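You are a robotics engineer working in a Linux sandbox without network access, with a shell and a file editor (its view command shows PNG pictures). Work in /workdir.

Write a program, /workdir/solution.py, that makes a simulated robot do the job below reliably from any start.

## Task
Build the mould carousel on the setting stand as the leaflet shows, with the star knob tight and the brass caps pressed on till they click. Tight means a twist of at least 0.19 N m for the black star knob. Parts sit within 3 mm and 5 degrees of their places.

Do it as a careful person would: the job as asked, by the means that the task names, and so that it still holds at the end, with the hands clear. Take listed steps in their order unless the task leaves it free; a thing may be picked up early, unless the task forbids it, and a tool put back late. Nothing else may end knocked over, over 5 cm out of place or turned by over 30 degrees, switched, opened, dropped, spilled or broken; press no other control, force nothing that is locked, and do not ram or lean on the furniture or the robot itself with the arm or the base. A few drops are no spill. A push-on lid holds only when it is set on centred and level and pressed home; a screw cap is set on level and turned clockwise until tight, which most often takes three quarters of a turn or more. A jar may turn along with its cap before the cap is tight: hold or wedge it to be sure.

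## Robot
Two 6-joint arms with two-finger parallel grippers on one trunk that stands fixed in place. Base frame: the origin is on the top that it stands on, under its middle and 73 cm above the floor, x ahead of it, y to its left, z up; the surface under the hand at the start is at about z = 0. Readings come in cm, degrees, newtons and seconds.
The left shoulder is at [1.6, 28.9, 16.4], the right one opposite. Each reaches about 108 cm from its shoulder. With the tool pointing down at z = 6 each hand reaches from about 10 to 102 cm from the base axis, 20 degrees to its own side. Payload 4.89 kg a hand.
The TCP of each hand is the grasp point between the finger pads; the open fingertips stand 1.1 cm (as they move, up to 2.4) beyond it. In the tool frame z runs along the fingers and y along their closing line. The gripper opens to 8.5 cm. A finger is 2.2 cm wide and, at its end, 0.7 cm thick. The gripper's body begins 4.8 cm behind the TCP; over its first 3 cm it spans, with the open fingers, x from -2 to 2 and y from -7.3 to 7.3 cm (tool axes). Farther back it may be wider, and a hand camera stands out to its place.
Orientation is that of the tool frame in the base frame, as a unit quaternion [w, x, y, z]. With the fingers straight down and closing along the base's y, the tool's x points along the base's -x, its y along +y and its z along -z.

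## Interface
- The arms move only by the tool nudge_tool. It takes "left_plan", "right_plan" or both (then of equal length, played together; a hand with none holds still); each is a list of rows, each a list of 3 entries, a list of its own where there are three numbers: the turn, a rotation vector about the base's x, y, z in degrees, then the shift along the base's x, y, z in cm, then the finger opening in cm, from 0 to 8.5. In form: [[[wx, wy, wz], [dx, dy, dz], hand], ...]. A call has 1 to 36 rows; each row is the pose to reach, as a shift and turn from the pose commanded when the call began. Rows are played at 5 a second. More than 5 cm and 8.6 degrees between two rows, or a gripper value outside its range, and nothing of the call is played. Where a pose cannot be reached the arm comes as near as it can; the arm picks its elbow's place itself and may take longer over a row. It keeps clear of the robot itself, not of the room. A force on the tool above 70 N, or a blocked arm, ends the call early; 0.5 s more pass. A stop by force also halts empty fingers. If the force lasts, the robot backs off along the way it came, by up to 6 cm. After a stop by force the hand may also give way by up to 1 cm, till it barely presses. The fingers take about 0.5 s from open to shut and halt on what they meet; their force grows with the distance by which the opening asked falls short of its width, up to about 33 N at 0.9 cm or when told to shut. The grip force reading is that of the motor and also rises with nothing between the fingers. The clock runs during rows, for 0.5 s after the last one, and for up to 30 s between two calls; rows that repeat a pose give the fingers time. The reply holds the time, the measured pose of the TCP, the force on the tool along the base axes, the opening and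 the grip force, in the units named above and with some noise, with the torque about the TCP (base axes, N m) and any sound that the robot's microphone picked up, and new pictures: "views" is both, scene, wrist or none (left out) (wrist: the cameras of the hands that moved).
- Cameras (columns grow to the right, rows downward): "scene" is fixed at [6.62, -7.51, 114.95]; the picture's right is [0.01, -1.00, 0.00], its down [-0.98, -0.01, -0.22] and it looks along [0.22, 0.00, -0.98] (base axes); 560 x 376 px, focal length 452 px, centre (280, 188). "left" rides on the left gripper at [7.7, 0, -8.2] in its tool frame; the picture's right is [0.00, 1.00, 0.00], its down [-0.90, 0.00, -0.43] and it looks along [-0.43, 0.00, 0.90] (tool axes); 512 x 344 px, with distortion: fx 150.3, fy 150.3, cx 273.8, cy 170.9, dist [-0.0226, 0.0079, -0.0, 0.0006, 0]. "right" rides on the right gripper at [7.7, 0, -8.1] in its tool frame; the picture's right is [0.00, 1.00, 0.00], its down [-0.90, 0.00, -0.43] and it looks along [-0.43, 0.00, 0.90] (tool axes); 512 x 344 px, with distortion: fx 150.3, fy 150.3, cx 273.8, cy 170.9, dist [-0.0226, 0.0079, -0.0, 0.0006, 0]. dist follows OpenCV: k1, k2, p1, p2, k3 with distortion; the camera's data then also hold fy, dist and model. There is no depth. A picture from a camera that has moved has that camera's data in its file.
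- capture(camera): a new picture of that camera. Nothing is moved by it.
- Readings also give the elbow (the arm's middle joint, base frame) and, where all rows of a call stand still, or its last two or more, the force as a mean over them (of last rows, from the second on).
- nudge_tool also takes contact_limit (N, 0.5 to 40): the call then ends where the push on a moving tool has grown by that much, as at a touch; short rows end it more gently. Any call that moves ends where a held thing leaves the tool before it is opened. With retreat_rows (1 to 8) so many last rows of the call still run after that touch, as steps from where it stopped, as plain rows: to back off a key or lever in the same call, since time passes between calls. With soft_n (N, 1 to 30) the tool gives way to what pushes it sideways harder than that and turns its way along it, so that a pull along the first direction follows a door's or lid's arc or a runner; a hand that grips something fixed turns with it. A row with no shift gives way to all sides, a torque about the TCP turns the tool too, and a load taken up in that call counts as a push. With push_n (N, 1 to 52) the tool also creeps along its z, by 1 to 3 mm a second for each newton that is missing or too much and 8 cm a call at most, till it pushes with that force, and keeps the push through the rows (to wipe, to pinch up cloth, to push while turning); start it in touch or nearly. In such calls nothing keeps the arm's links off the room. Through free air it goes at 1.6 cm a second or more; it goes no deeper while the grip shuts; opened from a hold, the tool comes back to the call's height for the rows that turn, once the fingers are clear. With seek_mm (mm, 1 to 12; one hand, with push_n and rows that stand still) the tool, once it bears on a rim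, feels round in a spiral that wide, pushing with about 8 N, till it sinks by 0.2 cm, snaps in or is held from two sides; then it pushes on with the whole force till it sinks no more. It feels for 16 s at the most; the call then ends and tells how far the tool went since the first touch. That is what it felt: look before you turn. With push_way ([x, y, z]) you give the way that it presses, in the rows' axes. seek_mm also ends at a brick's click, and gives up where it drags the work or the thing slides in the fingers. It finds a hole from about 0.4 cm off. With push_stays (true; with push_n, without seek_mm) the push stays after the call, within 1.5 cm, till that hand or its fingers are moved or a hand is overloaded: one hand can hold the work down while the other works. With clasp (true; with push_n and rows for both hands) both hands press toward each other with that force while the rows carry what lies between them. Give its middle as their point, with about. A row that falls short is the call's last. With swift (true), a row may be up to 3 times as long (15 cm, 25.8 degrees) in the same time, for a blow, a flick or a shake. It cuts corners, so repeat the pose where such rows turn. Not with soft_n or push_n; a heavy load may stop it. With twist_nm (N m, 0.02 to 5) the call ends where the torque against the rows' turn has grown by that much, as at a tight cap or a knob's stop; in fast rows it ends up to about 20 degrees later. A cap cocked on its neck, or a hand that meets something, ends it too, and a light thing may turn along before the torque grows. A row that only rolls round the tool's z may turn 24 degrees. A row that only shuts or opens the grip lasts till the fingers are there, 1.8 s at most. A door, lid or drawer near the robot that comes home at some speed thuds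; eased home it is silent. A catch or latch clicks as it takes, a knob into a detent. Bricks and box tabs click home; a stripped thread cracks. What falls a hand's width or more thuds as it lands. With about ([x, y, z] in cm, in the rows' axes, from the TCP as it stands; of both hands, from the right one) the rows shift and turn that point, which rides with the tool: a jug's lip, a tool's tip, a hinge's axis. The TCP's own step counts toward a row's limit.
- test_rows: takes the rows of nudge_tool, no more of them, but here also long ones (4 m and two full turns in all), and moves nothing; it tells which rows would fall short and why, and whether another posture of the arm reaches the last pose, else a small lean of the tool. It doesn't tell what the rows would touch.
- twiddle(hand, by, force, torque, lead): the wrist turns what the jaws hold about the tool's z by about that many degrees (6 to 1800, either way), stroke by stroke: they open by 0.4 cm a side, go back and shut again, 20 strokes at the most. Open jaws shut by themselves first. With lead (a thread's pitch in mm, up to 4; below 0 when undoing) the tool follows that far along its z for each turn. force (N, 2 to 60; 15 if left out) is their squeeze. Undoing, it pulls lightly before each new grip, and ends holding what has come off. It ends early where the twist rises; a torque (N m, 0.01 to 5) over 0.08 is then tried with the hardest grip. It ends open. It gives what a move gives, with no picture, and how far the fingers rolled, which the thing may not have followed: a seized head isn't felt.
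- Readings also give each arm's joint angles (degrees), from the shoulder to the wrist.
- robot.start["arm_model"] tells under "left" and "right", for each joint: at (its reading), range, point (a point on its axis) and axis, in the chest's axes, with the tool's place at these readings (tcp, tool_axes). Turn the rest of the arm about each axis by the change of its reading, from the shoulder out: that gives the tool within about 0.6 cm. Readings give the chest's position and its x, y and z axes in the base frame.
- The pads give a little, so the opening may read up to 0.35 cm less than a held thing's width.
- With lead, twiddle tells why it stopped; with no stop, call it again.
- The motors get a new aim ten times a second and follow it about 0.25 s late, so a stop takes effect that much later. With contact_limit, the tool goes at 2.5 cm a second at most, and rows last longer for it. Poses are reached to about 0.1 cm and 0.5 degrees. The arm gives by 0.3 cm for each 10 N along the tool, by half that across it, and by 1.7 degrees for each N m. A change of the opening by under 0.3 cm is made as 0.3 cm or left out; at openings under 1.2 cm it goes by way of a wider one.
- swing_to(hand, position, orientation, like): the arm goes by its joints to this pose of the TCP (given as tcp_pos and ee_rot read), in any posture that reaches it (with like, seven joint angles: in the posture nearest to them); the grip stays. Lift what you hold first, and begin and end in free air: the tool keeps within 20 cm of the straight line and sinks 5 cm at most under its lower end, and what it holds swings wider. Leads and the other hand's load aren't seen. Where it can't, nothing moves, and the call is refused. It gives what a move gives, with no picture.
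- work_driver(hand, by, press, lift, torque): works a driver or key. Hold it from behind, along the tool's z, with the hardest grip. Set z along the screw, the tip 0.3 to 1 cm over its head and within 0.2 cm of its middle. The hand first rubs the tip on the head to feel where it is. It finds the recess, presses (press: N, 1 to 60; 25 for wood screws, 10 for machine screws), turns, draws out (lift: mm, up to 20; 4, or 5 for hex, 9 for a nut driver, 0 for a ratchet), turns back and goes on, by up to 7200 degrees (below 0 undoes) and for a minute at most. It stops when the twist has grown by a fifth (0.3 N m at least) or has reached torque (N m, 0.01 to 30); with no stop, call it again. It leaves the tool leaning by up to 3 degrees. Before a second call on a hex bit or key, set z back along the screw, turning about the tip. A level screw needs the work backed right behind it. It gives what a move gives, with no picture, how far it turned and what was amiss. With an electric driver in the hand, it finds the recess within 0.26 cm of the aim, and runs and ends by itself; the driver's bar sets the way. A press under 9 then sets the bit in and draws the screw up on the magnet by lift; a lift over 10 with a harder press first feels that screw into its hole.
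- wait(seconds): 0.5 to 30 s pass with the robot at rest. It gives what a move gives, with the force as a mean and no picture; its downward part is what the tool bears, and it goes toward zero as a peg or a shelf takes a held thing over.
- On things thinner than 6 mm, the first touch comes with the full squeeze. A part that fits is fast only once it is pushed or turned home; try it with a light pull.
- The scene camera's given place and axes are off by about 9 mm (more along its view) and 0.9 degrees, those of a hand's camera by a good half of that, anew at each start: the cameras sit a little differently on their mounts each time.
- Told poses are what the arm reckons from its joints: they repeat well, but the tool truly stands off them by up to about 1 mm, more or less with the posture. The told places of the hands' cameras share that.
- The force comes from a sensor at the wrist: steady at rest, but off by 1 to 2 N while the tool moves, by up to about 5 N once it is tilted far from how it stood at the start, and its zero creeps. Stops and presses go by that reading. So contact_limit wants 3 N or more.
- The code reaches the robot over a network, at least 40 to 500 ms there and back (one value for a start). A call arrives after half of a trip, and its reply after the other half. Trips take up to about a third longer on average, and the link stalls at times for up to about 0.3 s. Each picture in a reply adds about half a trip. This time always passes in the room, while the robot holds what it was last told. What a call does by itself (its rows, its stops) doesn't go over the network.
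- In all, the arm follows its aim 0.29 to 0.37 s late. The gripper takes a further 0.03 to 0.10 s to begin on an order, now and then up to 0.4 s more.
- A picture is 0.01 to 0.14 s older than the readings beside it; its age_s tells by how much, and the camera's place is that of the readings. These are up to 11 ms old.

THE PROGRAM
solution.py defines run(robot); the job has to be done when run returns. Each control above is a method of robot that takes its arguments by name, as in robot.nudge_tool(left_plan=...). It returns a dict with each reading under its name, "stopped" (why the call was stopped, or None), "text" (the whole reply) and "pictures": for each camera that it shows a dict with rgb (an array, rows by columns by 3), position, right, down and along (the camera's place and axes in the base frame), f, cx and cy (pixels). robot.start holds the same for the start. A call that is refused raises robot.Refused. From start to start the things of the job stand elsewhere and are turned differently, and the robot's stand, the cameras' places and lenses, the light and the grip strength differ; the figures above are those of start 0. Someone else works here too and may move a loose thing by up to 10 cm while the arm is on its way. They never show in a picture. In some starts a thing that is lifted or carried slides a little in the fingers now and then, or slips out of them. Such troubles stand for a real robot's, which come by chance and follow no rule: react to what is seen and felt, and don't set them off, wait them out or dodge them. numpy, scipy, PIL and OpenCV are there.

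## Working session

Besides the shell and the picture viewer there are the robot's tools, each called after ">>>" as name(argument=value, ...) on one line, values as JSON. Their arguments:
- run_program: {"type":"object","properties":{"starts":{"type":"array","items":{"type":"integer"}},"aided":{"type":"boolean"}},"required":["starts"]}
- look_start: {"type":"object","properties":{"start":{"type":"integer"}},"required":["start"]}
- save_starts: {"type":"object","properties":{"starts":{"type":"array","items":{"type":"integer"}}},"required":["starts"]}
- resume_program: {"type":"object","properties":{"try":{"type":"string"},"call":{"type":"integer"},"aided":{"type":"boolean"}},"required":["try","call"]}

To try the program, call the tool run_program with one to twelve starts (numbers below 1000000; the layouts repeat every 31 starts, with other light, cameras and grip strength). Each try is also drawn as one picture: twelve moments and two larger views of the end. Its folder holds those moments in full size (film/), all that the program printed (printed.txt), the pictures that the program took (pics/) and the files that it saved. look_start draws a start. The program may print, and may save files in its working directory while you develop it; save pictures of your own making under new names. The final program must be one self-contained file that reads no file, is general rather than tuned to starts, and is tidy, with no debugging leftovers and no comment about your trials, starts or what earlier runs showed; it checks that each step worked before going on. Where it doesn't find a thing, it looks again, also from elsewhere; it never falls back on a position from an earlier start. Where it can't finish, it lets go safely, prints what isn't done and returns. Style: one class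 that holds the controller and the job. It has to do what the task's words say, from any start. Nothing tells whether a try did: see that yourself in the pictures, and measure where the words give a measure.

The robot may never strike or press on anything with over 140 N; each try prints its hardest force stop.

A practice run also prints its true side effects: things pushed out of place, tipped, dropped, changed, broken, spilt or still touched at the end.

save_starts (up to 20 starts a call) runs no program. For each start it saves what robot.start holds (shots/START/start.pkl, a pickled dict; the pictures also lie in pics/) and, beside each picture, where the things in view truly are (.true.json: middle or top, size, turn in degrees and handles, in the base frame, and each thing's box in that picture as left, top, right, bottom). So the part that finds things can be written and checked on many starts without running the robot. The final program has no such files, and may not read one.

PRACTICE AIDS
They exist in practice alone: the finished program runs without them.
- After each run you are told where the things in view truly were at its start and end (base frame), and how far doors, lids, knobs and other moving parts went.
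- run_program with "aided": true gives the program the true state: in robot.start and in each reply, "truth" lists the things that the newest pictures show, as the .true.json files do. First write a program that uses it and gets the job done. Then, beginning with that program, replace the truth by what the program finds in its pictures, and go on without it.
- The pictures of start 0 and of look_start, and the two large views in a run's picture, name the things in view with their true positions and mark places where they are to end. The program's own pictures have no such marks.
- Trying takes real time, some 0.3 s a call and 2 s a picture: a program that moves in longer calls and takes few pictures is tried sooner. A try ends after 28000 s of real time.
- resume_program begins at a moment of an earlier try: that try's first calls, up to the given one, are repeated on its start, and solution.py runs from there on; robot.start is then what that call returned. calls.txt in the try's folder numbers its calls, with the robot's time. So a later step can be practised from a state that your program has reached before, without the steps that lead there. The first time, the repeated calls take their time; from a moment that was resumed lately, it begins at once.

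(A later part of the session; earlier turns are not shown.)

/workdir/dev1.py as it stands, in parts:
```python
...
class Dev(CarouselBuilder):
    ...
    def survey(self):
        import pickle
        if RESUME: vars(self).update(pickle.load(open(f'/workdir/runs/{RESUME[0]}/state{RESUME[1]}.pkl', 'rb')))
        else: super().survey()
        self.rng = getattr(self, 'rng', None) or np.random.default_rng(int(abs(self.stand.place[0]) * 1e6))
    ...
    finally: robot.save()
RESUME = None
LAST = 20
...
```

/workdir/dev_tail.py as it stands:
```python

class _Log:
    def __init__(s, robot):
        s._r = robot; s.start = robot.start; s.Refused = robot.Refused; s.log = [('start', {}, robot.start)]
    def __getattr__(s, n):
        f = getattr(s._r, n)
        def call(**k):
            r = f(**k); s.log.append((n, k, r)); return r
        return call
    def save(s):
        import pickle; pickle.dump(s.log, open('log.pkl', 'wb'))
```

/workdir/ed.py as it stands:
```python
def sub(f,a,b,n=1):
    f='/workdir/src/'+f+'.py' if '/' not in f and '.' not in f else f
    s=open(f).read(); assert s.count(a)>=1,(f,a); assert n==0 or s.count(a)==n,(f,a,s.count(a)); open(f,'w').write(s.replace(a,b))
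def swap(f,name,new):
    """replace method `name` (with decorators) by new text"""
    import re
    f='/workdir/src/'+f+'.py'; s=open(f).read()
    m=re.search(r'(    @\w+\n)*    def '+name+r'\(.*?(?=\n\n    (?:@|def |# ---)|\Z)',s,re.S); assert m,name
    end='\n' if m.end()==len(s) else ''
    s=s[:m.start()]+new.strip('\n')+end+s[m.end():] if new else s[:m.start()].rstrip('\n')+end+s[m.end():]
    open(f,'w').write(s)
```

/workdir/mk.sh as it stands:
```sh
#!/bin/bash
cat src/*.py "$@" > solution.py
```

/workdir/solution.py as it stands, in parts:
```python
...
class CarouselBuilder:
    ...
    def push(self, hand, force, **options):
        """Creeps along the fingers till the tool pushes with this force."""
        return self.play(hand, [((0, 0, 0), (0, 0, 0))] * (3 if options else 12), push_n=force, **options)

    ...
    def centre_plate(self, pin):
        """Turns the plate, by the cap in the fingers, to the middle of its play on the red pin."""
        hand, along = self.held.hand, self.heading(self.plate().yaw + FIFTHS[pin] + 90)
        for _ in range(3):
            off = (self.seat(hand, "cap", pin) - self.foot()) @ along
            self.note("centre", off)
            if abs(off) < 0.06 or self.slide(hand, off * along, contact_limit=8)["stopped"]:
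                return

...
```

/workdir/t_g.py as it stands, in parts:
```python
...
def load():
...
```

```bash
cd /workdir && cat > tmp/p.py <<'EOF'
import sys; sys.path.insert(0,'/workdir')
from ed import *
sub('i_fit','''        for _ in range(3):
            off = (self.seat''','''        self.push(hand, 3)
        for _ in range(3):
            off = (self.seat''')
EOF
python3 tmp/p.py && ./mk.sh dev1.py dev_tail.py && python3 lg.py 025_start64 n | grep " s 15" && python3 - <<'EOF'
import pickle
p='/workdir/runs/025_start64/state15.pkl'; import sys; sys.path.insert(0,'/workdir')
s=pickle.load(open(p,'rb')); pl=[t for t in s['fitted'] if t.kind=='plate'][0]; pl.yaw-=(pl.yaw-s['stand'].index)%72-36; print(pl.yaw); pickle.dump(s,open(p,'wb'))
EOF
sed -i 's/^RESUME = None/RESUME = ("025_start64",15)/' solution.py
```

```text
  s 15 ('cap', 0) 450
-0.05167968750000651
```

>>> resume_program(try="025_start64", call=450)

```text
start 64: the program ran to its end; ended at 1283 s after 120 calls; force stops 0; side effects: none; picture: runs/027_start64/film.png
truly, at the start (base frame, cm): bronze thrust collar middle [43.6, -10.8, 0.5], turned 162.0 degrees; carousel plate middle [31.9, 25.3, 3.5], turned -101.0 degrees; red spacer sleeve middle [46.4, 31.4, 1.5], turned 105.0 degrees; clamp washer middle [46.5, 6.2, 0.4], turned -175.0 degrees; blue seat ring middle [44.1, -41.4, 0.5], turned -154.0 degrees; nylon cup mould middle [24.4, 7.9, 2.3], turned 116.0 degrees; blue seat ring middle [32.9, -17.2, 0.5], turned -21.0 degrees; nylon cup mould middle [29.2, -40.9, 2.3], turned -136.0 degrees; blue seat ring middle [15.2, -27.7, 0.5], turned -17.0 degrees; nylon cup mould middle [48.4, -30.9, 2.3], turned 114.0 degrees; blue seat ring middle [23.4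, -9.4, 0.5], turned 159.0 degrees; nylon cup mould middle [40.9, -29.0, 2.3], turned -89.0 degrees; blue seat ring middle [31.0, -25.6, 0.5], turned -179.0 degrees; nylon cup mould middle [29.7, -32.7, 2.3], turned -178.0 degrees; brass mould cap middle [25.9, 0.7, 0.7], turned -74.0 degrees; brass mould cap middle [53.6, -39.6, 0.7], turned 127.0 degrees
truly, at the end (base frame, cm): carousel plate middle [35.7, -1.0, 8.5], turned -90.0 degrees; red spacer sleeve middle [35.7, -0.9, 10.1], turned 93.0 degrees; clamp washer middle [35.7, -1.0, 12.0], turned 170.0 degrees; blue seat ring middle [30.3, -4.8, 6.1], turned -78.0 degrees; nylon cup mould middle [37.7, 5.3, 8.8], turned 91.0 degrees; blue seat ring middle [37.8, 5.3, 6.1], turned -19.0 degrees; nylon cup mould middle [30.4, 2.9, 8.8], turned -123.0 degrees; blue seat ring middle [37.7, -7.2, 6.1], turned 143.0 degrees; nylon cup mould middle [30.3, -4.8, 8.8], turned 158.0 degrees; blue seat ring middle [42.3, -1.0, 6.1], turned 159.0 degrees; nylon cup mould middle [37.7, -7.3, 8.8], turned -76.0 degrees; blue seat ring middle [30.3, 3.0, 6.1], turned 133.0 degrees; nylon cup mould middle [42.3, -1.0, 8.8], turned -151.0 degrees; brass mould cap middle [30.4, 3.0, 11.8], turned -142.0 degrees; brass mould cap middle [30.3, -4.8, 11.8], turned -166.0 degrees; brass mould cap middle [42.3, -1.0, 11.8], turned -84.0 degrees
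The carousel is built: the knob is tight and all five caps are pressed on.
```

```bash
cd /workdir && python3 lg.py 027_start64 n | grep "aim\|centre\|press"; python3 lg.py 027_start64 a 14:24;  python3 lg.py 027_start64 a 112:121
```

```text
  n aim [ 0.08 -0.02  5.  ] 2.04
  n press [42.44 -0.73 10.63] True
  n centre -0.16
  n centre -0.1
  n centre -0.06
  n aim [0.04 0.03 5.  ] 0.82
  n press [37.67  5.42 10.66] True
  n centre -0.02
  n aim [ 0.01 -0.    5.  ] 1.43
  n press [30.27  2.92 10.57] True
  n centre -0.13
  n centre -0.03
  n aim [ 0.02 -0.03  5.  ] -0.35
  n press [30.31 -4.83 10.64] True
  n centre -0.03
  n aim [ 0.03 -0.02  5.  ] -1.04
  n press [37.78 -7.28 10.64] True
  n centre 0.05
14 1078s l nudg 12 {'push_n': 3} [42.33 -0.68 13.4 ] [ 0.5 -0.1  3.4] [-0.13  0.15  0.02] 2.52 
  n centre -0.16
15 1079s l nudg 2 {'contact_limit': 8} [42.36 -0.75 13.39] [-0.5  2.9  3.2] [-0.13  0.14 -0.03] 2.52 
  n centre -0.1
16 1081s l nudg 2 {'contact_limit': 8} [42.34 -0.79 13.41] [0.7 2.9 3.8] [-0.13  0.09 -0.03] 2.52 
  n centre -0.06
17 1082s l nudg 2 {'contact_limit': 8} [42.36 -0.88 13.41] [0.9 2.6 4.2] [-0.08  0.08 -0.02] 2.52 
18 1084s l nudg 2 {} [42.34 -0.87 13.42] [0.5 0.5 0.9] [-0.08  0.08  0.03] 3.83 
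19 1085s l nudg 3 {} [42.26 -0.93 17.07] [ 0.6  1.1 -0.7] [-0.18  0.09  0.01] 3.83 
  n seen cap left
  s 16 ('cap', 1) 20
21 1088s l nudg 8 {} [ 41.17 -17.56   7.3 ] [ 0.7  1.8 -0.3] [-0.28  0.11  0.04] 4.24 
23 1090s l nudg 2 {} [ 41.12 -17.66   7.3 ] [0.5 1.3 0.3] [-0.19  0.09  0.02] 4.24 
24 1095s l nudg 21 {'contact_limit': 5} [ 41.06 -17.63   2.64] [1.  0.6 1. ] [-0.09  0.16  0.03] 4.24 
112 1264s l nudg 2 {} [37.57 -7.13 15.52] [ 1.4  0.8 -0.2] [-0.12  0.21  0.03] 2.56 
113 1266s l nudg 2 {} [37.65 -7.19 15.49] [ 0.5  1.2 -0.4] [-0.16  0.06  0.02] 2.56 
114 1269s l nudg 14 {'contact_limit': 5} [37.61 -7.2  14.  ] [0.2 1.1 2.6] [-0.15  0.1   0.03] 2.56 
  n down [ 0.   -0.03  0.21]
115 1272s l nudg 12 {'push_n': 24} [37.77 -7.29 13.33] [-1.8  1.4 25.1] [-0.1   0.15  0.05] 2.52 heard: snap
  n press [37.78 -7.28 10.64] True
116 1276s l nudg 12 {'push_n': 3} [37.66 -7.18 13.45] [0.7 1.8 3.6] [-0.23  0.16 -0.02] 2.52 
  n centre 0.05
117 1277s l nudg 2 {} [37.65 -7.19 13.34] [0.7 1.4 0.7] [-0.19  0.11  0.03] 3.83 
118 1278s l nudg 3 {} [37.64 -7.17 17.12] [ 0.7  0.4 -0.8] [-0.04  0.09  0.03] 3.83 
  n seen cap left
  s 20 ('cap', 4) 119
120 1283s l nudg 20 {} [13.46 28.55 68.41] [ 0.7  0.9 -0.7] [-0.11  0.11  0.02] 3.83 
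```

```bash
cd /workdir && ./mk.sh dev1.py dev_tail.py; df -h /workdir | tail -1; du -sh runs
```

```text
/dev/vda        252G  8.6G   73G  11% /
7.1G	runs
```

>>> run_program(starts=[72,73,74,75,76,77,78,79,80,81,82,98])

```text
start 72: the program ran to its end; ended at 1751 s after 651 calls; force stops 0; side effects: none; picture: runs/028_start72/film.png
truly, at the start (base frame, cm): bronze thrust collar middle [45.9, 31.6, 0.5], turned 19.0 degrees; carousel plate middle [25.9, 10.3, 3.5], turned 161.0 degrees; red spacer sleeve middle [41.9, 12.6, 1.5], turned -153.0 degrees; clamp washer middle [48.8, 4.4, 0.4], turned 7.0 degrees; blue seat ring middle [27.2, -35.1, 0.5], turned 101.0 degrees; nylon cup mould middle [41.0, -17.8, 2.3], turned 138.0 degrees; blue seat ring middle [24.6, -17.4, 0.5], turned -147.0 degrees; nylon cup mould middle [28.0, -51.0, 2.3], turned 7.0 degrees; blue seat ring middle [15.9, -20.4, 0.5], turned 105.0 degrees; nylon cup mould middle [37.9, -36.1, 2.3], turned -85.0 degrees; blue seat ring middle [48.7, -24.8, 0.5], turned 89.0 degrees; nylon cup mould middle [67.1, -35.9, 2.3], turned 144.0 degrees; blue seat ring middle [40.4, -53.4, 0.5], turned 154.0 degrees; nylon cup mould middle [35.0, -27.1, 2.3], turned -101.0 degrees; brass mould cap middle [51.2, -38.2, 0.7], turned 71.0 degrees; brass mould cap middle [26.0, -26.9, 0.7], turned 47.0 degrees
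truly, at the end (base frame, cm): carousel plate middle [35.7, -6.0, 8.5], turned 127.0 degrees; red spacer sleeve middle [35.7, -6.0, 10.1], turned -165.0 degrees; clamp washer middle [35.7, -6.0, 12.0], turned 47.0 degrees; blue seat ring middle [37.6, 0.4, 6.1], turned 94.0 degrees; nylon cup mould middle [37.6, 0.4, 8.8], turned 143.0 degrees; blue seat ring middle [37.9, -12.2, 6.1], turned -98.0 degrees; nylon cup mould middle [16.0, -51.7, 2.0], turned -137.0 degrees; blue seat ring middle [30.3, -2.2, 6.1], turned 73.0 degrees; nylon cup mould middle [37.8, -12.2, 8.8], turned 4.0 degrees; blue seat ring middle [42.3, -5.8, 6.1], turned 134.0 degrees; nylon cup mould middle [30.3, -2.1, 8.8], turned 174.0 degrees; blue seat ring middle [30.4, -9.9, 6.1], turned 117.0 degrees; nylon cup mould middle [42.3, -5.8, 8.8], turned -72.0 degrees; brass mould cap middle [51.2, -38.2, 0.7], turned 71.0 degrees; brass mould cap middle [26.0, -26.9, 0.7], turned 47.0 degrees; brass mould cap middle [20.7, -4.4, 0.7], turned -100.0 degrees
Stopped: no room to take the cup. Not fitted: 1 x cup, 5 x cap

start 73: the program ran to its end; ended at 1174 s after 527 calls; force stops 0; side effects: none; picture: runs/028_start73/film.png
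truly, at the start (base frame, cm): bronze thrust collar middle [45.8, 0.1, 0.5], turned -112.0 degrees; carousel plate middle [31.8, 14.0, 3.5], turned -93.0 degrees; red spacer sleeve middle [53.6, 24.5, 1.5], turned 0.0 degrees; clamp washer middle [46.0, 8.8, 0.4], turned 126.0 degrees; blue seat ring middle [28.9, -23.5, 0.5], turned 2.0 degrees; nylon cup mould middle [32.6, -53.7, 2.3], turned -126.0 degrees; blue seat ring middle [40.2, -31.7, 0.5], turned -173.0 degrees; nylon cup mould middle [49.0, -13.4, 2.3], turned 168.0 degrees; blue seat ring middle [22.5, -58.4, 0.5], turned 94.0 degrees; nylon cup mould middle [53.3, -38.0, 2.3], turned -69.0 degrees; blue seat ring middle [27.2, -33.1, 0.5], turned 62.0 degrees; nylon cup mould middle [22.0, -42.4, 2.3], turned 90.0 degrees; blue seat ring middle [37.6, -22.9, 0.5], turned -46.0 degrees; nylon cup mould middle [48.7, -22.2, 2.3], turned 131.0 degrees; brass mould cap middle [32.1, -1.6, 0.7], turned 165.0 degrees; brass mould cap middle [32.5, -42.4, 0.7], turned 103.0 degrees
truly, at the end (base frame, cm): carousel plate middle [35.7, -11.0, 8.5], turned -90.0 degrees; red spacer sleeve middle [35.7, -11.0, 10.1], turned -17.0 degrees; clamp washer middle [35.7, -11.0, 12.0], turned 108.0 degrees; blue seat ring middle [37.8, -4.7, 6.1], turned -14.0 degrees; nylon cup mould middle [30.3, -14.9, 8.8], turned -53.0 degrees; blue seat ring middle [42.4, -11.0, 6.1], turned -128.0 degrees; nylon cup mould middle [37.8, -4.7, 8.8], turned 132.0 degrees; blue seat ring middle [37.7, -17.3, 6.1], turned 47.0 degrees; nylon cup mould middle [30.4, -7.1, 8.8], turned -54.0 degrees; blue seat ring middle [30.4, -7.1, 6.1], turned 69.0 degrees; nylon cup mould middle [37.7, -17.3, 8.8], turned -174.0 degrees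; blue seat ring middle [30.4, -14.9, 6.1], turned -1.0 degrees; nylon cup mould middle [42.3, -11.0, 8.8], turned 146.0 degrees; brass mould cap middle [30.4, -7.1, 11.8], turned -158.0 degrees; brass mould cap middle [42.3, -11.0, 11.8], turned 127.0 degrees; brass mould cap middle [37.8, -4.7, 11.8], turned -121.0 degrees
The carousel is built: the knob is tight and all five caps are pressed on.

start 74: the program ran to its end; ended at 1334 s after 582 calls; force stops 0; side effects: none; picture: runs/028_start74/film.png
truly, at the start (base frame, cm): bronze thrust collar middle [23.7, 4.8, 0.5], turned 37.0 degrees; carousel plate middle [26.3, 25.7, 3.5], turned 98.0 degrees; red spacer sleeve middle [55.8, 32.7, 1.5], turned -61.0 degrees; clamp washer middle [42.0, 30.8, 0.4], turned 76.0 degrees; blue seat ring middle [29.4, -25.3, 0.5], turned 102.0 degrees; nylon cup mould middle [24.9, -12.6, 2.3], turned -60.0 degrees; blue seat ring middle [44.3, -16.2, 0.5], turned -103.0 degrees; nylon cup mould middle [14.6, -12.5, 2.3], turned 121.0 degrees; blue seat ring middle [32.7, -46.0, 0.5], turned -153.0 degrees; nylon cup mould middle [35.2, -15.1, 2.3], turned 126.0 degrees; blue seat ring middle [43.8, -27.4, 0.5], turned 78.0 degrees; nylon cup mould middle [60.8, -28.4, 2.3], turned 8.0 degrees; blue seat ring middle [27.3, -35.3, 0.5], turned -4.0 degrees; nylon cup mould middle [41.5, -42.3, 2.3], turned 92.0 degrees; brass mould cap middle [37.0, -31.9, 0.7], turned -52.0 degrees; brass mould cap middle [22.0, -2.7, 0.7], turned 87.0 degrees
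truly, at the end (base frame, cm): carousel plate middle [35.7, -1.0, 8.5], turned 53.0 degrees; red spacer sleeve middle [35.7, -1.0, 10.1], turned -64.0 degrees; clamp washer middle [35.7, -1.0, 12.0], turned 56.0 degrees; blue seat ring middle [37.9, 5.2, 6.1], turned 109.0 degrees; nylon cup mould middle [37.7, -7.3, 8.8], turned -49.0 degrees; blue seat ring middle [42.3, -1.1, 6.1], turned -77.0 degrees; nylon cup mould middle [42.3, -1.1, 8.8], turned -175.0 degrees; blue seat ring middle [30.3, -4.8, 6.1], turned -88.0 degrees; nylon cup mould middle [30.4, 2.9, 8.8], turned 63.0 degrees; blue seat ring middle [37.7, -7.3, 6.1], turned 142.0 degrees; nylon cup mould middle [37.9, 5.3, 8.8], turned 19.0 degrees; blue seat ring middle [30.4, 3.0, 6.1], turned 15.0 degrees; nylon cup mould middle [30.3, -4.8, 8.8], turned 132.0 degrees; brass mould cap middle [37.7, -7.3, 11.8], turned -33.0 degrees; brass mould cap middle [30.3, -4.8, 11.8], turned 94.0 degrees; brass mould cap middle [42.3, -1.1, 11.8], turned 37.0 degrees
The carousel is built: the knob is tight and all five caps are pressed on.

start 75: the program ran to its end; ended at 1305 s after 572 calls; force stops 0; side effects: none; picture: runs/028_start75/film.png
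truly, at the start (base frame, cm): bronze thrust collar middle [48.1, 14.0, 0.5], turned 27.0 degrees; carousel plate middle [21.5, 10.3, 3.5], turned -85.0 degrees; red spacer sleeve middle [38.8, 24.3, 1.5], turned -124.0 degrees; clamp washer middle [38.5, -25.9, 0.4], turned 83.0 degrees; blue seat ring middle [10.3, -15.4, 0.5], turned 73.0 degrees; nylon cup mould middle [33.8, -5.3, 2.3], turned 104.0 degrees; blue seat ring middle [3.3, -58.1, 0.5], turned -56.0 degrees; nylon cup mould middle [28.4, -61.2, 2.3], turned -91.0 degrees; blue seat ring middle [24.0, -30.2, 0.5], turned 68.0 degrees; nylon cup mould middle [26.1, -45.9, 2.3], turned -9.0 degrees; blue seat ring middle [6.3, -28.8, 0.5], turned 104.0 degrees; nylon cup mould middle [32.0, -25.3, 2.3], turned -13.0 degrees; blue seat ring middle [35.9, -55.1, 0.5], turned -38.0 degrees; nylon cup mould middle [52.2, -56.7, 2.3], turned 94.0 degrees; brass mould cap middle [23.5, -4.3, 0.7], turned 164.0 degrees; brass mould cap middle [37.5, 1.0, 0.7], turned 56.0 degrees
truly, at the end (base frame, cm): carousel plate middle [30.7, -16.0, 8.5], turned -162.0 degrees; red spacer sleeve middle [30.7, -16.0, 10.1], turned -140.0 degrees; clamp washer middle [30.7, -16.0, 12.0], turned 144.0 degrees; blue seat ring middle [37.3, -16.0, 6.1], turned 72.0 degrees; nylon cup mould middle [32.8, -22.2, 8.8], turned 34.0 degrees; blue seat ring middle [25.4, -19.8, 6.1], turned -101.0 degrees; nylon cup mould middle [32.7, -9.7, 8.8], turned 0.0 degrees; blue seat ring middle [32.8, -9.7, 6.1], turned -121.0 degrees; nylon cup mould middle [25.4, -19.8, 8.8], turned -39.0 degrees; blue seat ring middle [25.4, -12.1, 6.1], turned -81.0 degrees; nylon cup mould middle [37.3, -15.9, 8.8], turned 59.0 degrees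; blue seat ring middle [32.8, -22.3, 6.1], turned 52.0 degrees; nylon cup mould middle [25.3, -12.1, 8.8], turned -17.0 degrees; brass mould cap middle [32.8, -22.2, 11.8], turned 166.0 degrees; brass mould cap middle [37.3, -15.9, 11.8], turned 49.0 degrees; brass mould cap middle [25.4, -12.1, 11.8], turned 101.0 degrees
The carousel is built: the knob is tight and all five caps are pressed on.

start 76: the program ran to its end; ended at 1364 s after 573 calls; force stops 0; side effects: none; picture: runs/028_start76/film.png
truly, at the start (base frame, cm): bronze thrust collar middle [35.5, 22.8, 0.5], turned -27.0 degrees; carousel plate middle [18.4, 16.9, 3.5], turned -156.0 degrees; red spacer sleeve middle [44.3, -6.6, 1.5], turned -120.0 degrees; clamp washer middle [59.9, 27.8, 0.4], turned 138.0 degrees; blue seat ring middle [50.1, -25.0, 0.5], turned 179.0 degrees; nylon cup mould middle [33.2, -34.8, 2.3], turned -157.0 degrees; blue seat ring middle [15.3, -18.4, 0.5], turned 52.0 degrees; nylon cup mould middle [38.3, -46.6, 2.3], turned 42.0 degrees; blue seat ring middle [24.6, -30.5, 0.5], turned -142.0 degrees; nylon cup mould middle [41.6, -30.0, 2.3], turned -108.0 degrees; blue seat ring middle [21.4, -43.7, 0.5], turned -110.0 degrees; nylon cup mould middle [49.8, -34.1, 2.3], turned -104.0 degrees; blue seat ring middle [29.5, -21.0, 0.5], turned 13.0 degrees; nylon cup mould middle [49.8, -43.6, 2.3], turned -37.0 degrees; brass mould cap middle [39.6, -37.9, 0.7], turned 63.0 degrees; brass mould cap middle [61.4, -26.8, 0.7], turned 123.0 degrees
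truly, at the end (base frame, cm): carousel plate middle [35.7, -1.0, 8.5], turned 127.0 degrees; red spacer sleeve middle [35.7, -1.0, 10.1], turned -62.0 degrees; clamp washer middle [35.7, -1.0, 12.0], turned -121.0 degrees; blue seat ring middle [42.3, -0.9, 6.1], turned -164.0 degrees; nylon cup mould middle [37.9, -7.3, 8.8], turned -141.0 degrees; blue seat ring middle [30.3, 2.8, 6.1], turned 156.0 degrees; nylon cup mould middle [30.3, 2.8, 8.8], turned 68.0 degrees; blue seat ring middle [37.6, 5.3, 6.1], turned -147.0 degrees; nylon cup mould middle [42.3, -0.9, 8.8], turned -83.0 degrees; blue seat ring middle [30.5, -5.0, 6.1], turned -115.0 degrees; nylon cup mould middle [37.6, 5.3, 8.8], turned -128.0 degrees; blue seat ring middle [37.9, -7.2, 6.1], turned 67.0 degrees; nylon cup mould middle [30.5, -5.0, 8.8], turned 10.0 degrees; brass mould cap middle [37.9, -7.2, 11.8], turned -42.0 degrees; brass mould cap middle [30.3, 2.8, 11.8], turned 64.0 degrees; brass mould cap middle [30.4, -4.9, 11.8], turned 141.0 degrees
The carousel is built: the knob is tight and all five caps are pressed on.

start 77: the program ran to its end; ended at 1273 s after 589 calls; force stops 0; side effects: none; picture: runs/028_start77/film.png
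truly, at the start (base frame, cm): bronze thrust collar middle [48.1, 4.2, 0.5], turned -66.0 degrees; carousel plate middle [28.6, -4.6, 3.5], turned 137.0 degrees; red spacer sleeve middle [50.0, 11.2, 1.5], turned 31.0 degrees; clamp washer middle [33.4, 14.6, 0.4], turned 87.0 degrees; blue seat ring middle [47.7, -45.6, 0.5], turned -4.0 degrees; nylon cup mould middle [39.0, -58.6, 2.3], turned 68.0 degrees; blue seat ring middle [34.4, -68.5, 0.5], turned -92.0 degrees; nylon cup mould middle [12.1, -58.8, 2.3], turned 66.0 degrees; blue seat ring middle [38.1, -36.6, 0.5], turned 171.0 degrees; nylon cup mould middle [31.3, -59.6, 2.3], turned 100.0 degrees; blue seat ring middle [19.2, -67.3, 0.5], turned 138.0 degrees; nylon cup mould middle [23.1, -50.2, 2.3], turned 175.0 degrees; blue seat ring middle [12.4, -26.3, 0.5], turned 102.0 degrees; nylon cup mould middle [55.7, -63.3, 2.3], turned 149.0 degrees; brass mould cap middle [26.1, -24.8, 0.7], turned 65.0 degrees; brass mould cap middle [37.1, -44.3, 0.7], turned 54.0 degrees
truly, at the end (base frame, cm): carousel plate middle [35.7, -21.0, 8.5], turned 127.0 degrees; red spacer sleeve middle [35.7, -20.9, 10.1], turned 2.0 degrees; clamp washer middle [35.7, -21.0, 12.0], turned 13.0 degrees; blue seat ring middle [37.7, -14.6, 6.1], turned 59.0 degrees; nylon cup mould middle [37.7, -14.6, 8.8], turned 152.0 degrees; blue seat ring middle [30.4, -24.9, 6.1], turned -8.0 degrees; nylon cup mould middle [37.8, -27.2, 8.8], turned -150.0 degrees; blue seat ring middle [42.3, -20.8, 6.1], turned 175.0 degrees; nylon cup mould middle [42.3, -20.9, 8.8], turned 179.0 degrees; blue seat ring middle [30.3, -17.2, 6.1], turned -130.0 degrees; nylon cup mould middle [30.4, -24.9, 8.8], turned -105.0 degrees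; blue seat ring middle [37.8, -27.2, 6.1], turned 47.0 degrees; nylon cup mould middle [30.3, -17.1, 8.8], turned 70.0 degrees; brass mould cap middle [30.3, -17.2, 11.8], turned 61.0 degrees; brass mould cap middle [42.3, -20.9, 11.8], turned 90.0 degrees; brass mould cap middle [30.4, -24.9, 11.8], turned -54.0 degrees
The carousel is built: the knob is tight and all five caps are pressed on.

start 78: the program ran to its end; ended at 1181 s after 521 calls; force stops 0; side effects: none; picture: runs/028_start78/film.png
truly, at the start (base frame, cm): bronze thrust collar middle [42.6, -8.3, 0.5], turned -8.0 degrees; carousel plate middle [34.2, 16.6, 3.5], turned 160.0 degrees; red spacer sleeve middle [49.1, 34.3, 1.5], turned -40.0 degrees; clamp washer middle [39.0, 34.0, 0.4], turned 73.0 degrees; blue seat ring middle [23.2, -34.7, 0.5], turned 60.0 degrees; nylon cup mould middle [30.7, -14.5, 2.3], turned -90.0 degrees; blue seat ring middle [16.2, -16.3, 0.5], turned -170.0 degrees; nylon cup mould middle [19.6, -44.1, 2.3], turned 175.0 degrees; blue seat ring middle [25.0, -22.8, 0.5], turned 65.0 degrees; nylon cup mould middle [32.9, -36.3, 2.3], turned 92.0 degrees; blue seat ring middle [49.1, -30.4, 0.5], turned -130.0 degrees; nylon cup mould middle [37.4, -28.8, 2.3], turned -36.0 degrees; blue seat ring middle [48.2, -39.9, 0.5], turned 91.0 degrees; nylon cup mould middle [40.8, -36.7, 2.3], turned -94.0 degrees; brass mould cap middle [32.4, -21.6, 0.7], turned 49.0 degrees; brass mould cap middle [59.5, -34.8, 0.7], turned -145.0 degrees
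truly, at the end (base frame, cm): carousel plate middle [30.7, -1.0, 8.5], turned 125.0 degrees; red spacer sleeve middle [30.7, -0.9, 10.1], turned -34.0 degrees; clamp washer middle [30.7, -1.0, 12.0], turned 47.0 degrees; blue seat ring middle [25.4, 3.0, 6.1], turned 134.0 degrees; nylon cup mould middle [32.9, 5.3, 8.8], turned -138.0 degrees; blue seat ring middle [25.3, -4.8, 6.1], turned -165.0 degrees; nylon cup mould middle [32.6, -7.3, 8.8], turned -37.0 degrees; blue seat ring middle [32.9, 5.2, 6.1], turned 58.0 degrees; nylon cup mould middle [37.3, -1.1, 8.8], turned 111.0 degrees; blue seat ring middle [37.3, -1.1, 6.1], turned -86.0 degrees; nylon cup mould middle [25.3, -4.7, 8.8], turned 21.0 degrees; blue seat ring middle [32.6, -7.3, 6.1], turned 101.0 degrees; nylon cup mould middle [25.4, 3.0, 8.8], turned -83.0 degrees; brass mould cap middle [37.3, -1.1, 11.8], turned 67.0 degrees; brass mould cap middle [32.7, -7.3, 11.8], turned -73.0 degrees; brass mould cap middle [25.5, 3.0, 11.8], turned -90.0 degrees
The carousel is built: the knob is tight and all five caps are pressed on.

start 79: the program ran to its end; ended at 1182 s after 540 calls; force stops 0; side effects: none; picture: runs/028_start79/film.png
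truly, at the start (base frame, cm): bronze thrust collar middle [45.0, 31.5, 0.5], turned -154.0 degrees; carousel plate middle [28.9, 26.3, 3.5], turned 97.0 degrees; red spacer sleeve middle [44.4, 10.4, 1.5], turned 43.0 degrees; clamp washer middle [59.7, 38.4, 0.4], turned -94.0 degrees; blue seat ring middle [34.1, -28.6, 0.5], turned -107.0 degrees; nylon cup mould middle [43.3, -24.7, 2.3], turned -11.0 degrees; blue seat ring middle [23.7, -21.2, 0.5], turned 115.0 degrees; nylon cup mould middle [54.1, -26.6, 2.3], turned -177.0 degrees; blue seat ring middle [25.9, -8.5, 0.5], turned -115.0 degrees; nylon cup mould middle [19.7, -35.8, 2.3], turned 141.0 degrees; blue seat ring middle [33.1, -18.9, 0.5], turned 47.0 degrees; nylon cup mould middle [46.2, -7.5, 2.3], turned 0.0 degrees; blue seat ring middle [52.7, -33.2, 0.5], turned 93.0 degrees; nylon cup mould middle [37.9, -44.8, 2.3], turned 93.0 degrees; brass mould cap middle [64.8, -25.6, 0.7], turned 171.0 degrees; brass mould cap middle [43.0, -17.3, 0.7], turned -25.0 degrees
truly, at the end (base frame, cm): carousel plate middle [35.7, -1.0, 8.5], turned 54.0 degrees; red spacer sleeve middle [35.8, -1.0, 10.1], turned 90.0 degrees; clamp washer middle [35.8, -1.0, 12.0], turned -63.0 degrees; blue seat ring middle [37.7, -7.3, 6.1], turned -76.0 degrees; nylon cup mould middle [42.3, -1.0, 8.8], turned -4.0 degrees; blue seat ring middle [42.3, -1.0, 6.1], turned 130.0 degrees; nylon cup mould middle [37.7, -7.3, 8.8], turned -178.0 degrees; blue seat ring middle [30.4, -4.9, 6.1], turned 177.0 degrees; nylon cup mould middle [30.4, 2.9, 8.8], turned -88.0 degrees; blue seat ring middle [37.7, 5.3, 6.1], turned 39.0 degrees; nylon cup mould middle [37.7, 5.3, 8.8], turned -21.0 degrees; blue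 seat ring middle [30.4, 2.9, 6.1], turned 116.0 degrees; nylon cup mould middle [30.4, -4.9, 8.8], turned 155.0 degrees; brass mould cap middle [37.7, 5.3, 11.8], turned 153.0 degrees; brass mould cap middle [42.3, -1.0, 11.8], turned -51.0 degrees; brass mould cap middle [37.7, -7.3, 11.8], turned -119.0 degrees
The carousel is built: the knob is tight and all five caps are pressed on.

start 80: the program ran to its end; ended at 1329 s after 549 calls; force stops 0; side effects: none; picture: runs/028_start80/film.png
truly, at the start (base frame, cm): bronze thrust collar middle [47.6, -2.4, 0.5], turned -116.0 degrees; carousel plate middle [32.5, 4.1, 3.5], turned -92.0 degrees; red spacer sleeve middle [47.2, -9.5, 1.5], turned 25.0 degrees; clamp washer middle [45.8, 16.0, 0.4], turned -93.0 degrees; blue seat ring middle [24.1, -26.7, 0.5], turned -74.0 degrees; nylon cup mould middle [39.5, -10.8, 2.3], turned -112.0 degrees; blue seat ring middle [27.8, -66.7, 0.5], turned 127.0 degrees; nylon cup mould middle [29.3, -46.8, 2.3], turned -51.0 degrees; blue seat ring middle [48.6, -30.0, 0.5], turned -8.0 degrees; nylon cup mould middle [11.3, -54.1, 2.3], turned -51.0 degrees; blue seat ring middle [20.2, -48.7, 0.5], turned -160.0 degrees; nylon cup mould middle [46.8, -53.9, 2.3], turned -130.0 degrees; blue seat ring middle [65.0, -58.5, 0.5], turned 173.0 degrees; nylon cup mould middle [41.2, -65.0, 2.3], turned -6.0 degrees; brass mould cap middle [20.1, -16.5, 0.7], turned -12.0 degrees; brass mould cap middle [47.4, -45.5, 0.7], turned 51.0 degrees
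truly, at the end (base frame, cm): carousel plate middle [35.7, -21.0, 8.5], turned -92.0 degrees; red spacer sleeve middle [35.7, -21.0, 10.1], turned 38.0 degrees; clamp washer middle [35.7, -21.0, 12.0], turned -123.0 degrees; blue seat ring middle [42.3, -21.1, 6.1], turned -11.0 degrees; nylon cup mould middle [37.9, -14.8, 8.8], turned -112.0 degrees; blue seat ring middle [30.2, -24.7, 6.1], turned -152.0 degrees; nylon cup mould middle [30.3, -24.7, 8.8], turned 3.0 degrees; blue seat ring middle [37.9, -14.8, 6.1], turned -84.0 degrees; nylon cup mould middle [37.6, -27.3, 8.8], turned -6.0 degrees; blue seat ring middle [37.6, -27.3, 6.1], turned -38.0 degrees; nylon cup mould middle [42.3, -21.1, 8.8], turned -87.0 degrees; blue seat ring middle [30.5, -16.9, 6.1], turned -165.0 degrees; nylon cup mould middle [30.5, -16.9, 8.8], turned 37.0 degrees; brass mould cap middle [37.9, -14.7, 11.8], turned -54.0 degrees; brass mould cap middle [30.3, -24.7, 11.8], turned 83.0 degrees; brass mould cap middle [37.6, -27.3, 11.8], turned 125.0 degrees
The carousel is built: the knob is tight and all five caps are pressed on.

start 81: the program ran to its end; ended at 1286 s after 584 calls; force stops 0; side effects: none; picture: runs/028_start81/film.png
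truly, at the start (base frame, cm): bronze thrust collar middle [36.6, 2.3, 0.5], turned 5.0 degrees; carousel plate middle [19.1, 10.4, 3.5], turned 7.0 degrees; red spacer sleeve middle [43.3, -2.4, 1.5], turned -171.0 degrees; clamp washer middle [50.7, 21.2, 0.4], turned -65.0 degrees; blue seat ring middle [22.1, -8.1, 0.5], turned -36.0 degrees; nylon cup mould middle [20.8, -41.1, 2.3], turned -97.0 degrees; blue seat ring middle [22.0, -19.7, 0.5], turned 92.0 degrees; nylon cup mould middle [28.9, -34.8, 2.3], turned 138.0 degrees; blue seat ring middle [38.6, -45.7, 0.5], turned -60.0 degrees; nylon cup mould middle [13.4, -25.4, 2.3], turned -158.0 degrees; blue seat ring middle [53.1, -57.9, 0.5], turned -153.0 degrees; nylon cup mould middle [44.9, -20.1, 2.3], turned -68.0 degrees; blue seat ring middle [26.8, -58.7, 0.5], turned 117.0 degrees; nylon cup mould middle [36.4, -22.7, 2.3], turned -104.0 degrees; brass mould cap middle [46.5, -40.2, 0.7], turned 25.0 degrees; brass mould cap middle [44.0, -29.1, 0.7], turned -18.0 degrees
truly, at the end (base frame, cm): carousel plate middle [35.7, -11.0, 8.5], turned -90.0 degrees; red spacer sleeve middle [35.7, -11.0, 10.1], turned 70.0 degrees; clamp washer middle [35.7, -11.0, 12.0], turned -84.0 degrees; blue seat ring middle [37.7, -4.7, 6.1], turned -20.0 degrees; nylon cup mould middle [30.3, -7.1, 8.8], turned 2.0 degrees; blue seat ring middle [42.3, -11.0, 6.1], turned 107.0 degrees; nylon cup mould middle [37.7, -4.7, 8.8], turned 123.0 degrees; blue seat ring middle [37.8, -17.2, 6.1], turned 37.0 degrees; nylon cup mould middle [30.3, -14.9, 8.8], turned -42.0 degrees; blue seat ring middle [30.4, -7.1, 6.1], turned 159.0 degrees; nylon cup mould middle [37.8, -17.3, 8.8], turned -105.0 degrees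; blue seat ring middle [30.4, -14.8, 6.1], turned 167.0 degrees; nylon cup mould middle [42.3, -11.0, 8.8], turned -143.0 degrees; brass mould cap middle [37.7, -4.7, 11.8], turned 81.0 degrees; brass mould cap middle [37.7, -17.2, 11.8], turned 52.0 degrees; brass mould cap middle [42.3, -11.0, 11.8], turned 126.0 degrees
The carousel is built: the knob is tight and all five caps are pressed on.

start 82: the program ran to its end; ended at 1412 s after 524 calls; force stops 0; side effects: none; picture: runs/028_start82/film.png
truly, at the start (base frame, cm): bronze thrust collar middle [58.5, -4.4, 0.5], turned 99.0 degrees; carousel plate middle [29.0, -14.5, 3.5], turned -93.0 degrees; red spacer sleeve middle [50.0, -15.9, 1.5], turned -84.0 degrees; clamp washer middle [42.4, -15.6, 0.4], turned -84.0 degrees; blue seat ring middle [45.4, -57.4, 0.5], turned 101.0 degrees; nylon cup mould middle [19.5, -63.6, 2.3], turned -19.0 degrees; blue seat ring middle [29.0, -29.7, 0.5], turned 95.0 degrees; nylon cup mould middle [19.6, -44.9, 2.3], turned -149.0 degrees; blue seat ring middle [60.3, -76.2, 0.5], turned 50.0 degrees; nylon cup mould middle [27.8, -61.5, 2.3], turned -19.0 degrees; blue seat ring middle [40.7, -72.4, 0.5], turned -68.0 degrees; nylon cup mould middle [28.7, -72.8, 2.3], turned 156.0 degrees; blue seat ring middle [13.3, -73.5, 0.5], turned -90.0 degrees; nylon cup mould middle [31.8, -81.9, 2.3], turned -136.0 degrees; brass mould cap middle [36.5, -31.2, 0.7], turned 153.0 degrees; brass mould cap middle [41.0, -79.6, 0.7], turned 139.0 degrees
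truly, at the end (base frame, cm): bronze thrust collar middle [35.7, -41.0, 4.5], turned -7.0 degrees; carousel plate middle [35.7, -41.0, 8.5], turned -162.0 degrees; red spacer sleeve middle [35.8, -41.0, 10.1], turned -121.0 degrees; clamp washer middle [35.8, -41.0, 12.0], turned -122.0 degrees; blue seat ring middle [30.4, -37.1, 6.1], turned 125.0 degrees; nylon cup mould middle [30.4, -37.1, 8.8], turned 47.0 degrees; blue seat ring middle [30.4, -44.8, 6.1], turned 51.0 degrees; nylon cup mould middle [30.4, -44.8, 8.8], turned -136.0 degrees; blue seat ring middle [37.7, -47.3, 6.1], turned 161.0 degrees; nylon cup mould middle [37.8, -34.7, 8.8], turned 94.0 degrees; nylon cup mould middle [37.7, -47.3, 8.8], turned -167.0 degrees; blue seat ring middle [37.8, -34.8, 6.1], turned -50.0 degrees; nylon cup mould middle [42.3, -41.1, 8.8], turned -82.0 degrees; brass mould cap middle [37.7, -47.3, 11.8], turned -172.0 degrees; brass mould cap middle [42.3, -41.0, 11.8], turned 172.0 degrees; brass mould cap middle [37.8, -34.7, 11.8], turned -6.0 degrees
The carousel is built: the knob is tight and all five caps are pressed on.

start 98: the program ran to its end; ended at 1332 s after 586 calls; force stops 0; side effects: none; picture: runs/028_start98/film.png
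truly, at the start (base frame, cm): bronze thrust collar middle [48.6, 29.7, 0.5], turned -69.0 degrees; carousel plate middle [33.8, 19.0, 3.5], turned -180.0 degrees; red spacer sleeve middle [49.3, -6.8, 1.5], turned -85.0 degrees; clamp washer middle [59.5, 21.6, 0.4], turned 2.0 degrees; blue seat ring middle [27.2, 4.3, 0.5], turned 2.0 degrees; nylon cup mould middle [28.0, -24.0, 2.3], turned -20.0 degrees; blue seat ring middle [26.5, -6.7, 0.5], turned -123.0 degrees; nylon cup mould middle [16.6, -50.2, 2.3], turned -25.0 degrees; blue seat ring middle [26.9, -43.4, 0.5], turned 31.0 degrees; nylon cup mould middle [42.1, -24.2, 2.3], turned -82.0 degrees; blue seat ring middle [29.8, -54.1, 0.5], turned -62.0 degrees; nylon cup mould middle [20.0, -31.2, 2.3], turned -35.0 degrees; blue seat ring middle [30.4, -16.1, 0.5], turned -175.0 degrees; nylon cup mould middle [49.9, -36.9, 2.3], turned -116.0 degrees; brass mould cap middle [20.9, -14.5, 0.7], turned -172.0 degrees; brass mould cap middle [46.3, -16.0, 0.7], turned 78.0 degrees
truly, at the end (base frame, cm): carousel plate middle [35.7, -6.0, 8.5], turned 126.0 degrees; red spacer sleeve middle [35.7, -6.0, 10.1], turned -86.0 degrees; clamp washer middle [35.7, -6.0, 12.0], turned 56.0 degrees; blue seat ring middle [37.8, -12.3, 6.1], turned -1.0 degrees; nylon cup mould middle [37.8, -12.3, 8.8], turned -2.0 degrees; blue seat ring middle [30.4, -2.1, 6.1], turned 178.0 degrees; nylon cup mould middle [30.4, -9.9, 8.8], turned 106.0 degrees; blue seat ring middle [37.8, 0.2, 6.1], turned 24.0 degrees; nylon cup mould middle [42.3, -6.0, 8.8], turned -73.0 degrees; blue seat ring middle [30.4, -9.8, 6.1], turned -81.0 degrees; nylon cup mould middle [30.4, -2.1, 8.8], turned 72.0 degrees; blue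 seat ring middle [42.3, -6.0, 6.1], turned -146.0 degrees; nylon cup mould middle [37.8, 0.3, 8.8], turned -63.0 degrees; brass mould cap middle [37.8, 0.3, 11.8], turned -159.0 degrees; brass mould cap middle [30.4, -2.1, 11.8], turned -27.0 degrees; brass mould cap middle [42.3, -6.0, 11.8], turned 165.0 degrees
The carousel is built: the knob is tight and all five caps are pressed on.
```

```bash
cd /workdir && python3 sm.py 028 | grep -v "PRINT The carousel"; python3 lg.py 028_start72 n 330:660 | grep -v "slip\|aim\|down\|seen cup" | cut -c1-170 | head -70
```

```text
028_start72 step 14 calls 651 seeks 3 slips sleeve#106:0.4 
  step1: #61 DROP;
  step14: #404 DROP; #421 shove 22,-49,0; #443 shove 17,-48,0; #465 shove 17,-47,0;*** #544 no loose cup; #559 shove 16,-52,0; #562 LEANT; #580 shove 16,-52,0; #583 LEANT;* #601 no room to take cup;*******
   PRINT Stopped: no room to take the cup. Not fitted: 1 x cup, 5 x cap
028_start73 step 20 calls 527 seeks 3 slips 
028_start74 step 20 calls 582 seeks 8 slips 
  step1: #72 DROP;
  step8: #305 DROP;*
028_start75 step 20 calls 572 seeks 6 slips cup#387:0.4 cup#406:0.4 cap#482:0.3 
028_start76 step 20 calls 573 seeks 7 slips plate#99:0.6 sleeve#126:0.3 cup#393:0.3 
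  step8: #289 SHORT; #289 left arm fell short on its way; #290 SHORT; #290 left arm fell short on its way; #291 SHORT; #291 left arm fell short on its way;
  step15: #461 DROP;
028_start77 step 20 calls 589 seeks 5 slips 
  step4: #140 knob moved;
028_start78 step 20 calls 521 seeks 9 slips 
  step1: #61 fingers did not close on cap; #63 cap moved;
028_start79 step 20 calls 540 seeks 2 slips 
  step1: #104 plate moved;*
028_start80 step 20 calls 549 seeks 5 slips 
028_start81 step 20 calls 584 seeks 5 slips 
  step2: #131 sleeve moved;****
028_start82 step 20 calls 524 seeks 9 slips 
  step1: #70 fingers did not close on cap; #95 cap moved;
  step14: #393 SHORT; #393 left arm fell short on its way; #394 SHORT; #394 left arm fell short on its way;
028_start98 step 20 calls 586 seeks 4 slips 
  step14: #451 no room to take cup;
  s 11 ('cup', 1) 340
  s 12 ('cup', 2) 358
  s 13 ('cup', 3) 375
  s 14 ('cup', 4) 395
404 930s l nudg 4 {} [ 28.08 -50.82  10.56] [ 0.7  0.  -0.6] [-0.04  0.09 -0.01] 2.79  4 : the held thing left the tool
  n SETBACK the cup did not come up with the hand
  n examined cup [ 24.14 -50.34   2.29] 156.19 95.5 3 3 [0.84 1.95 0.91]
  n shove cup [ 22.04 -49.42   0.  ] 4.7 left [ 22.04 -49.42   0.  ] [-5.44  2.54  0.  ] [3.18 3.18 5.36]
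  n examined cup [ 19.72 -48.59   2.29] 167.61 95.5 3 3 [1.   2.07 0.93]
  n shove cup [ 17.48 -48.09   0.  ] 3.85 left [ 17.48 -48.09   0.  ] [-4.6   3.86  0.  ] [4.97 2.87 4.02]
  n examined cup [ 19.03 -47.77   2.29] 163.73 95.5 3 3 [0.94 1.99 0.83]
  n shove cup [ 16.83 -47.13   0.  ] 4.9 left [ 16.83 -47.13   0.  ] [-4.6   3.86  0.  ] [3.9  2.25 5.36]
  n examined cup [ 19.01 -47.89   2.29] 162.69 95.5 3 3 [0.95 1.95 0.81]
  n shove cup [ 16.82 -47.21   0.  ] 13.63 left [ 16.82 -47.21   0.  ] [-4.6   3.86  0.  ] [4.97 2.87 4.02]
  n examined cup [ 18.96 -47.93   2.29] 161.72 95.5 3 3 [0.91 1.92 0.79]
  n shove cup [ 16.78 -47.21   0.  ] 13.96 left [ 16.78 -47.21   0.  ] [-4.6   3.86  0.  ] [3.9  2.25 5.36]
  n examined cup [ 18.94 -48.06   2.29] 159.56 95.5 3 3 [0.9  1.98 0.87]
  n shove cup [ 16.8  -47.26   0.  ] 27.07 right [ 16.8  -47.26   0.  ] [-0.52 -5.98  0.  ] [4.35 1.16 5.36]
  n examined cup [36.25 -7.25  5.6 ] -0.0 0 0 0 [0. 0. 0.]
  n SETBACK no loose cup is to be seen
  n examined cup [ 17.95 -52.71   2.29] 154.74 95.5 3 3 [0.8  2.25 0.8 ]
  n shove cup [ 15.88 -51.73   0.  ] 9.19 left [ 15.88 -51.73   0.  ] [-4.6   3.86  0.  ] [5.49 3.17 2.96]
  n examined cup [ 18.02 -52.69   2.29] 153.76 95.5 3 3 [0.83 1.92 0.69]
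  n shove cup [ 15.97 -51.67   0.  ] 17.97 left [ 15.97 -51.67   0.  ] [-4.6   3.86  0.  ] [5.49 3.17 2.96]
  n examined cup [ 18.   -52.67   2.29] 154.18 95.5 3 3 [0.83 1.91 0.63]
  n shove cup [ 15.94 -51.68   0.  ] inf left [ 15.94 -51.68   0.  ] [6. 0. 0.] [-4.5  -0.    5.36]
  n SETBACK no room to take the cup
  n shove cup [ 15.94 -51.68   0.  ] inf left [ 15.94 -51.68   0.  ] [6. 0. 0.] [-4.5  -0.    5.36]
  n SETBACK no room to take the cup
  n shove cup [ 16.22 -51.69   0.  ] inf left [ 16.22 -51.69   0.  ] [6. 0. 0.] [-4.5  -0.    5.36]
  n SETBACK no room to take the cup
  n shove cup [ 15.98 -51.68   0.  ] inf left [ 15.98 -51.68   0.  ] [6. 0. 0.] [-4.5  -0.    5.36]
  n SETBACK no room to take the cup
  n shove cup [ 16.  -51.7   0. ] inf left [ 16.  -51.7   0. ] [6. 0. 0.] [-4.5  -0.    5.36]
  n SETBACK no room to take the cup
  n shove cup [ 15.99 -51.68   0.  ] inf left [ 15.99 -51.68   0.  ] [6. 0. 0.] [-4.5  -0.    5.36]
  n SETBACK no room to take the cup
  n shove cup [ 16.2  -51.67   0.  ] inf left [ 16.2  -51.67   0.  ] [6. 0. 0.] [-4.5  -0.    5.36]
  n SETBACK no room to take the cup
  n shove cup [ 16.01 -51.66   0.  ] inf left [ 16.01 -51.66   0.  ] [6. 0. 0.] [-4.5  -0.    5.36]
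  n SETBACK no room to take the cup
```

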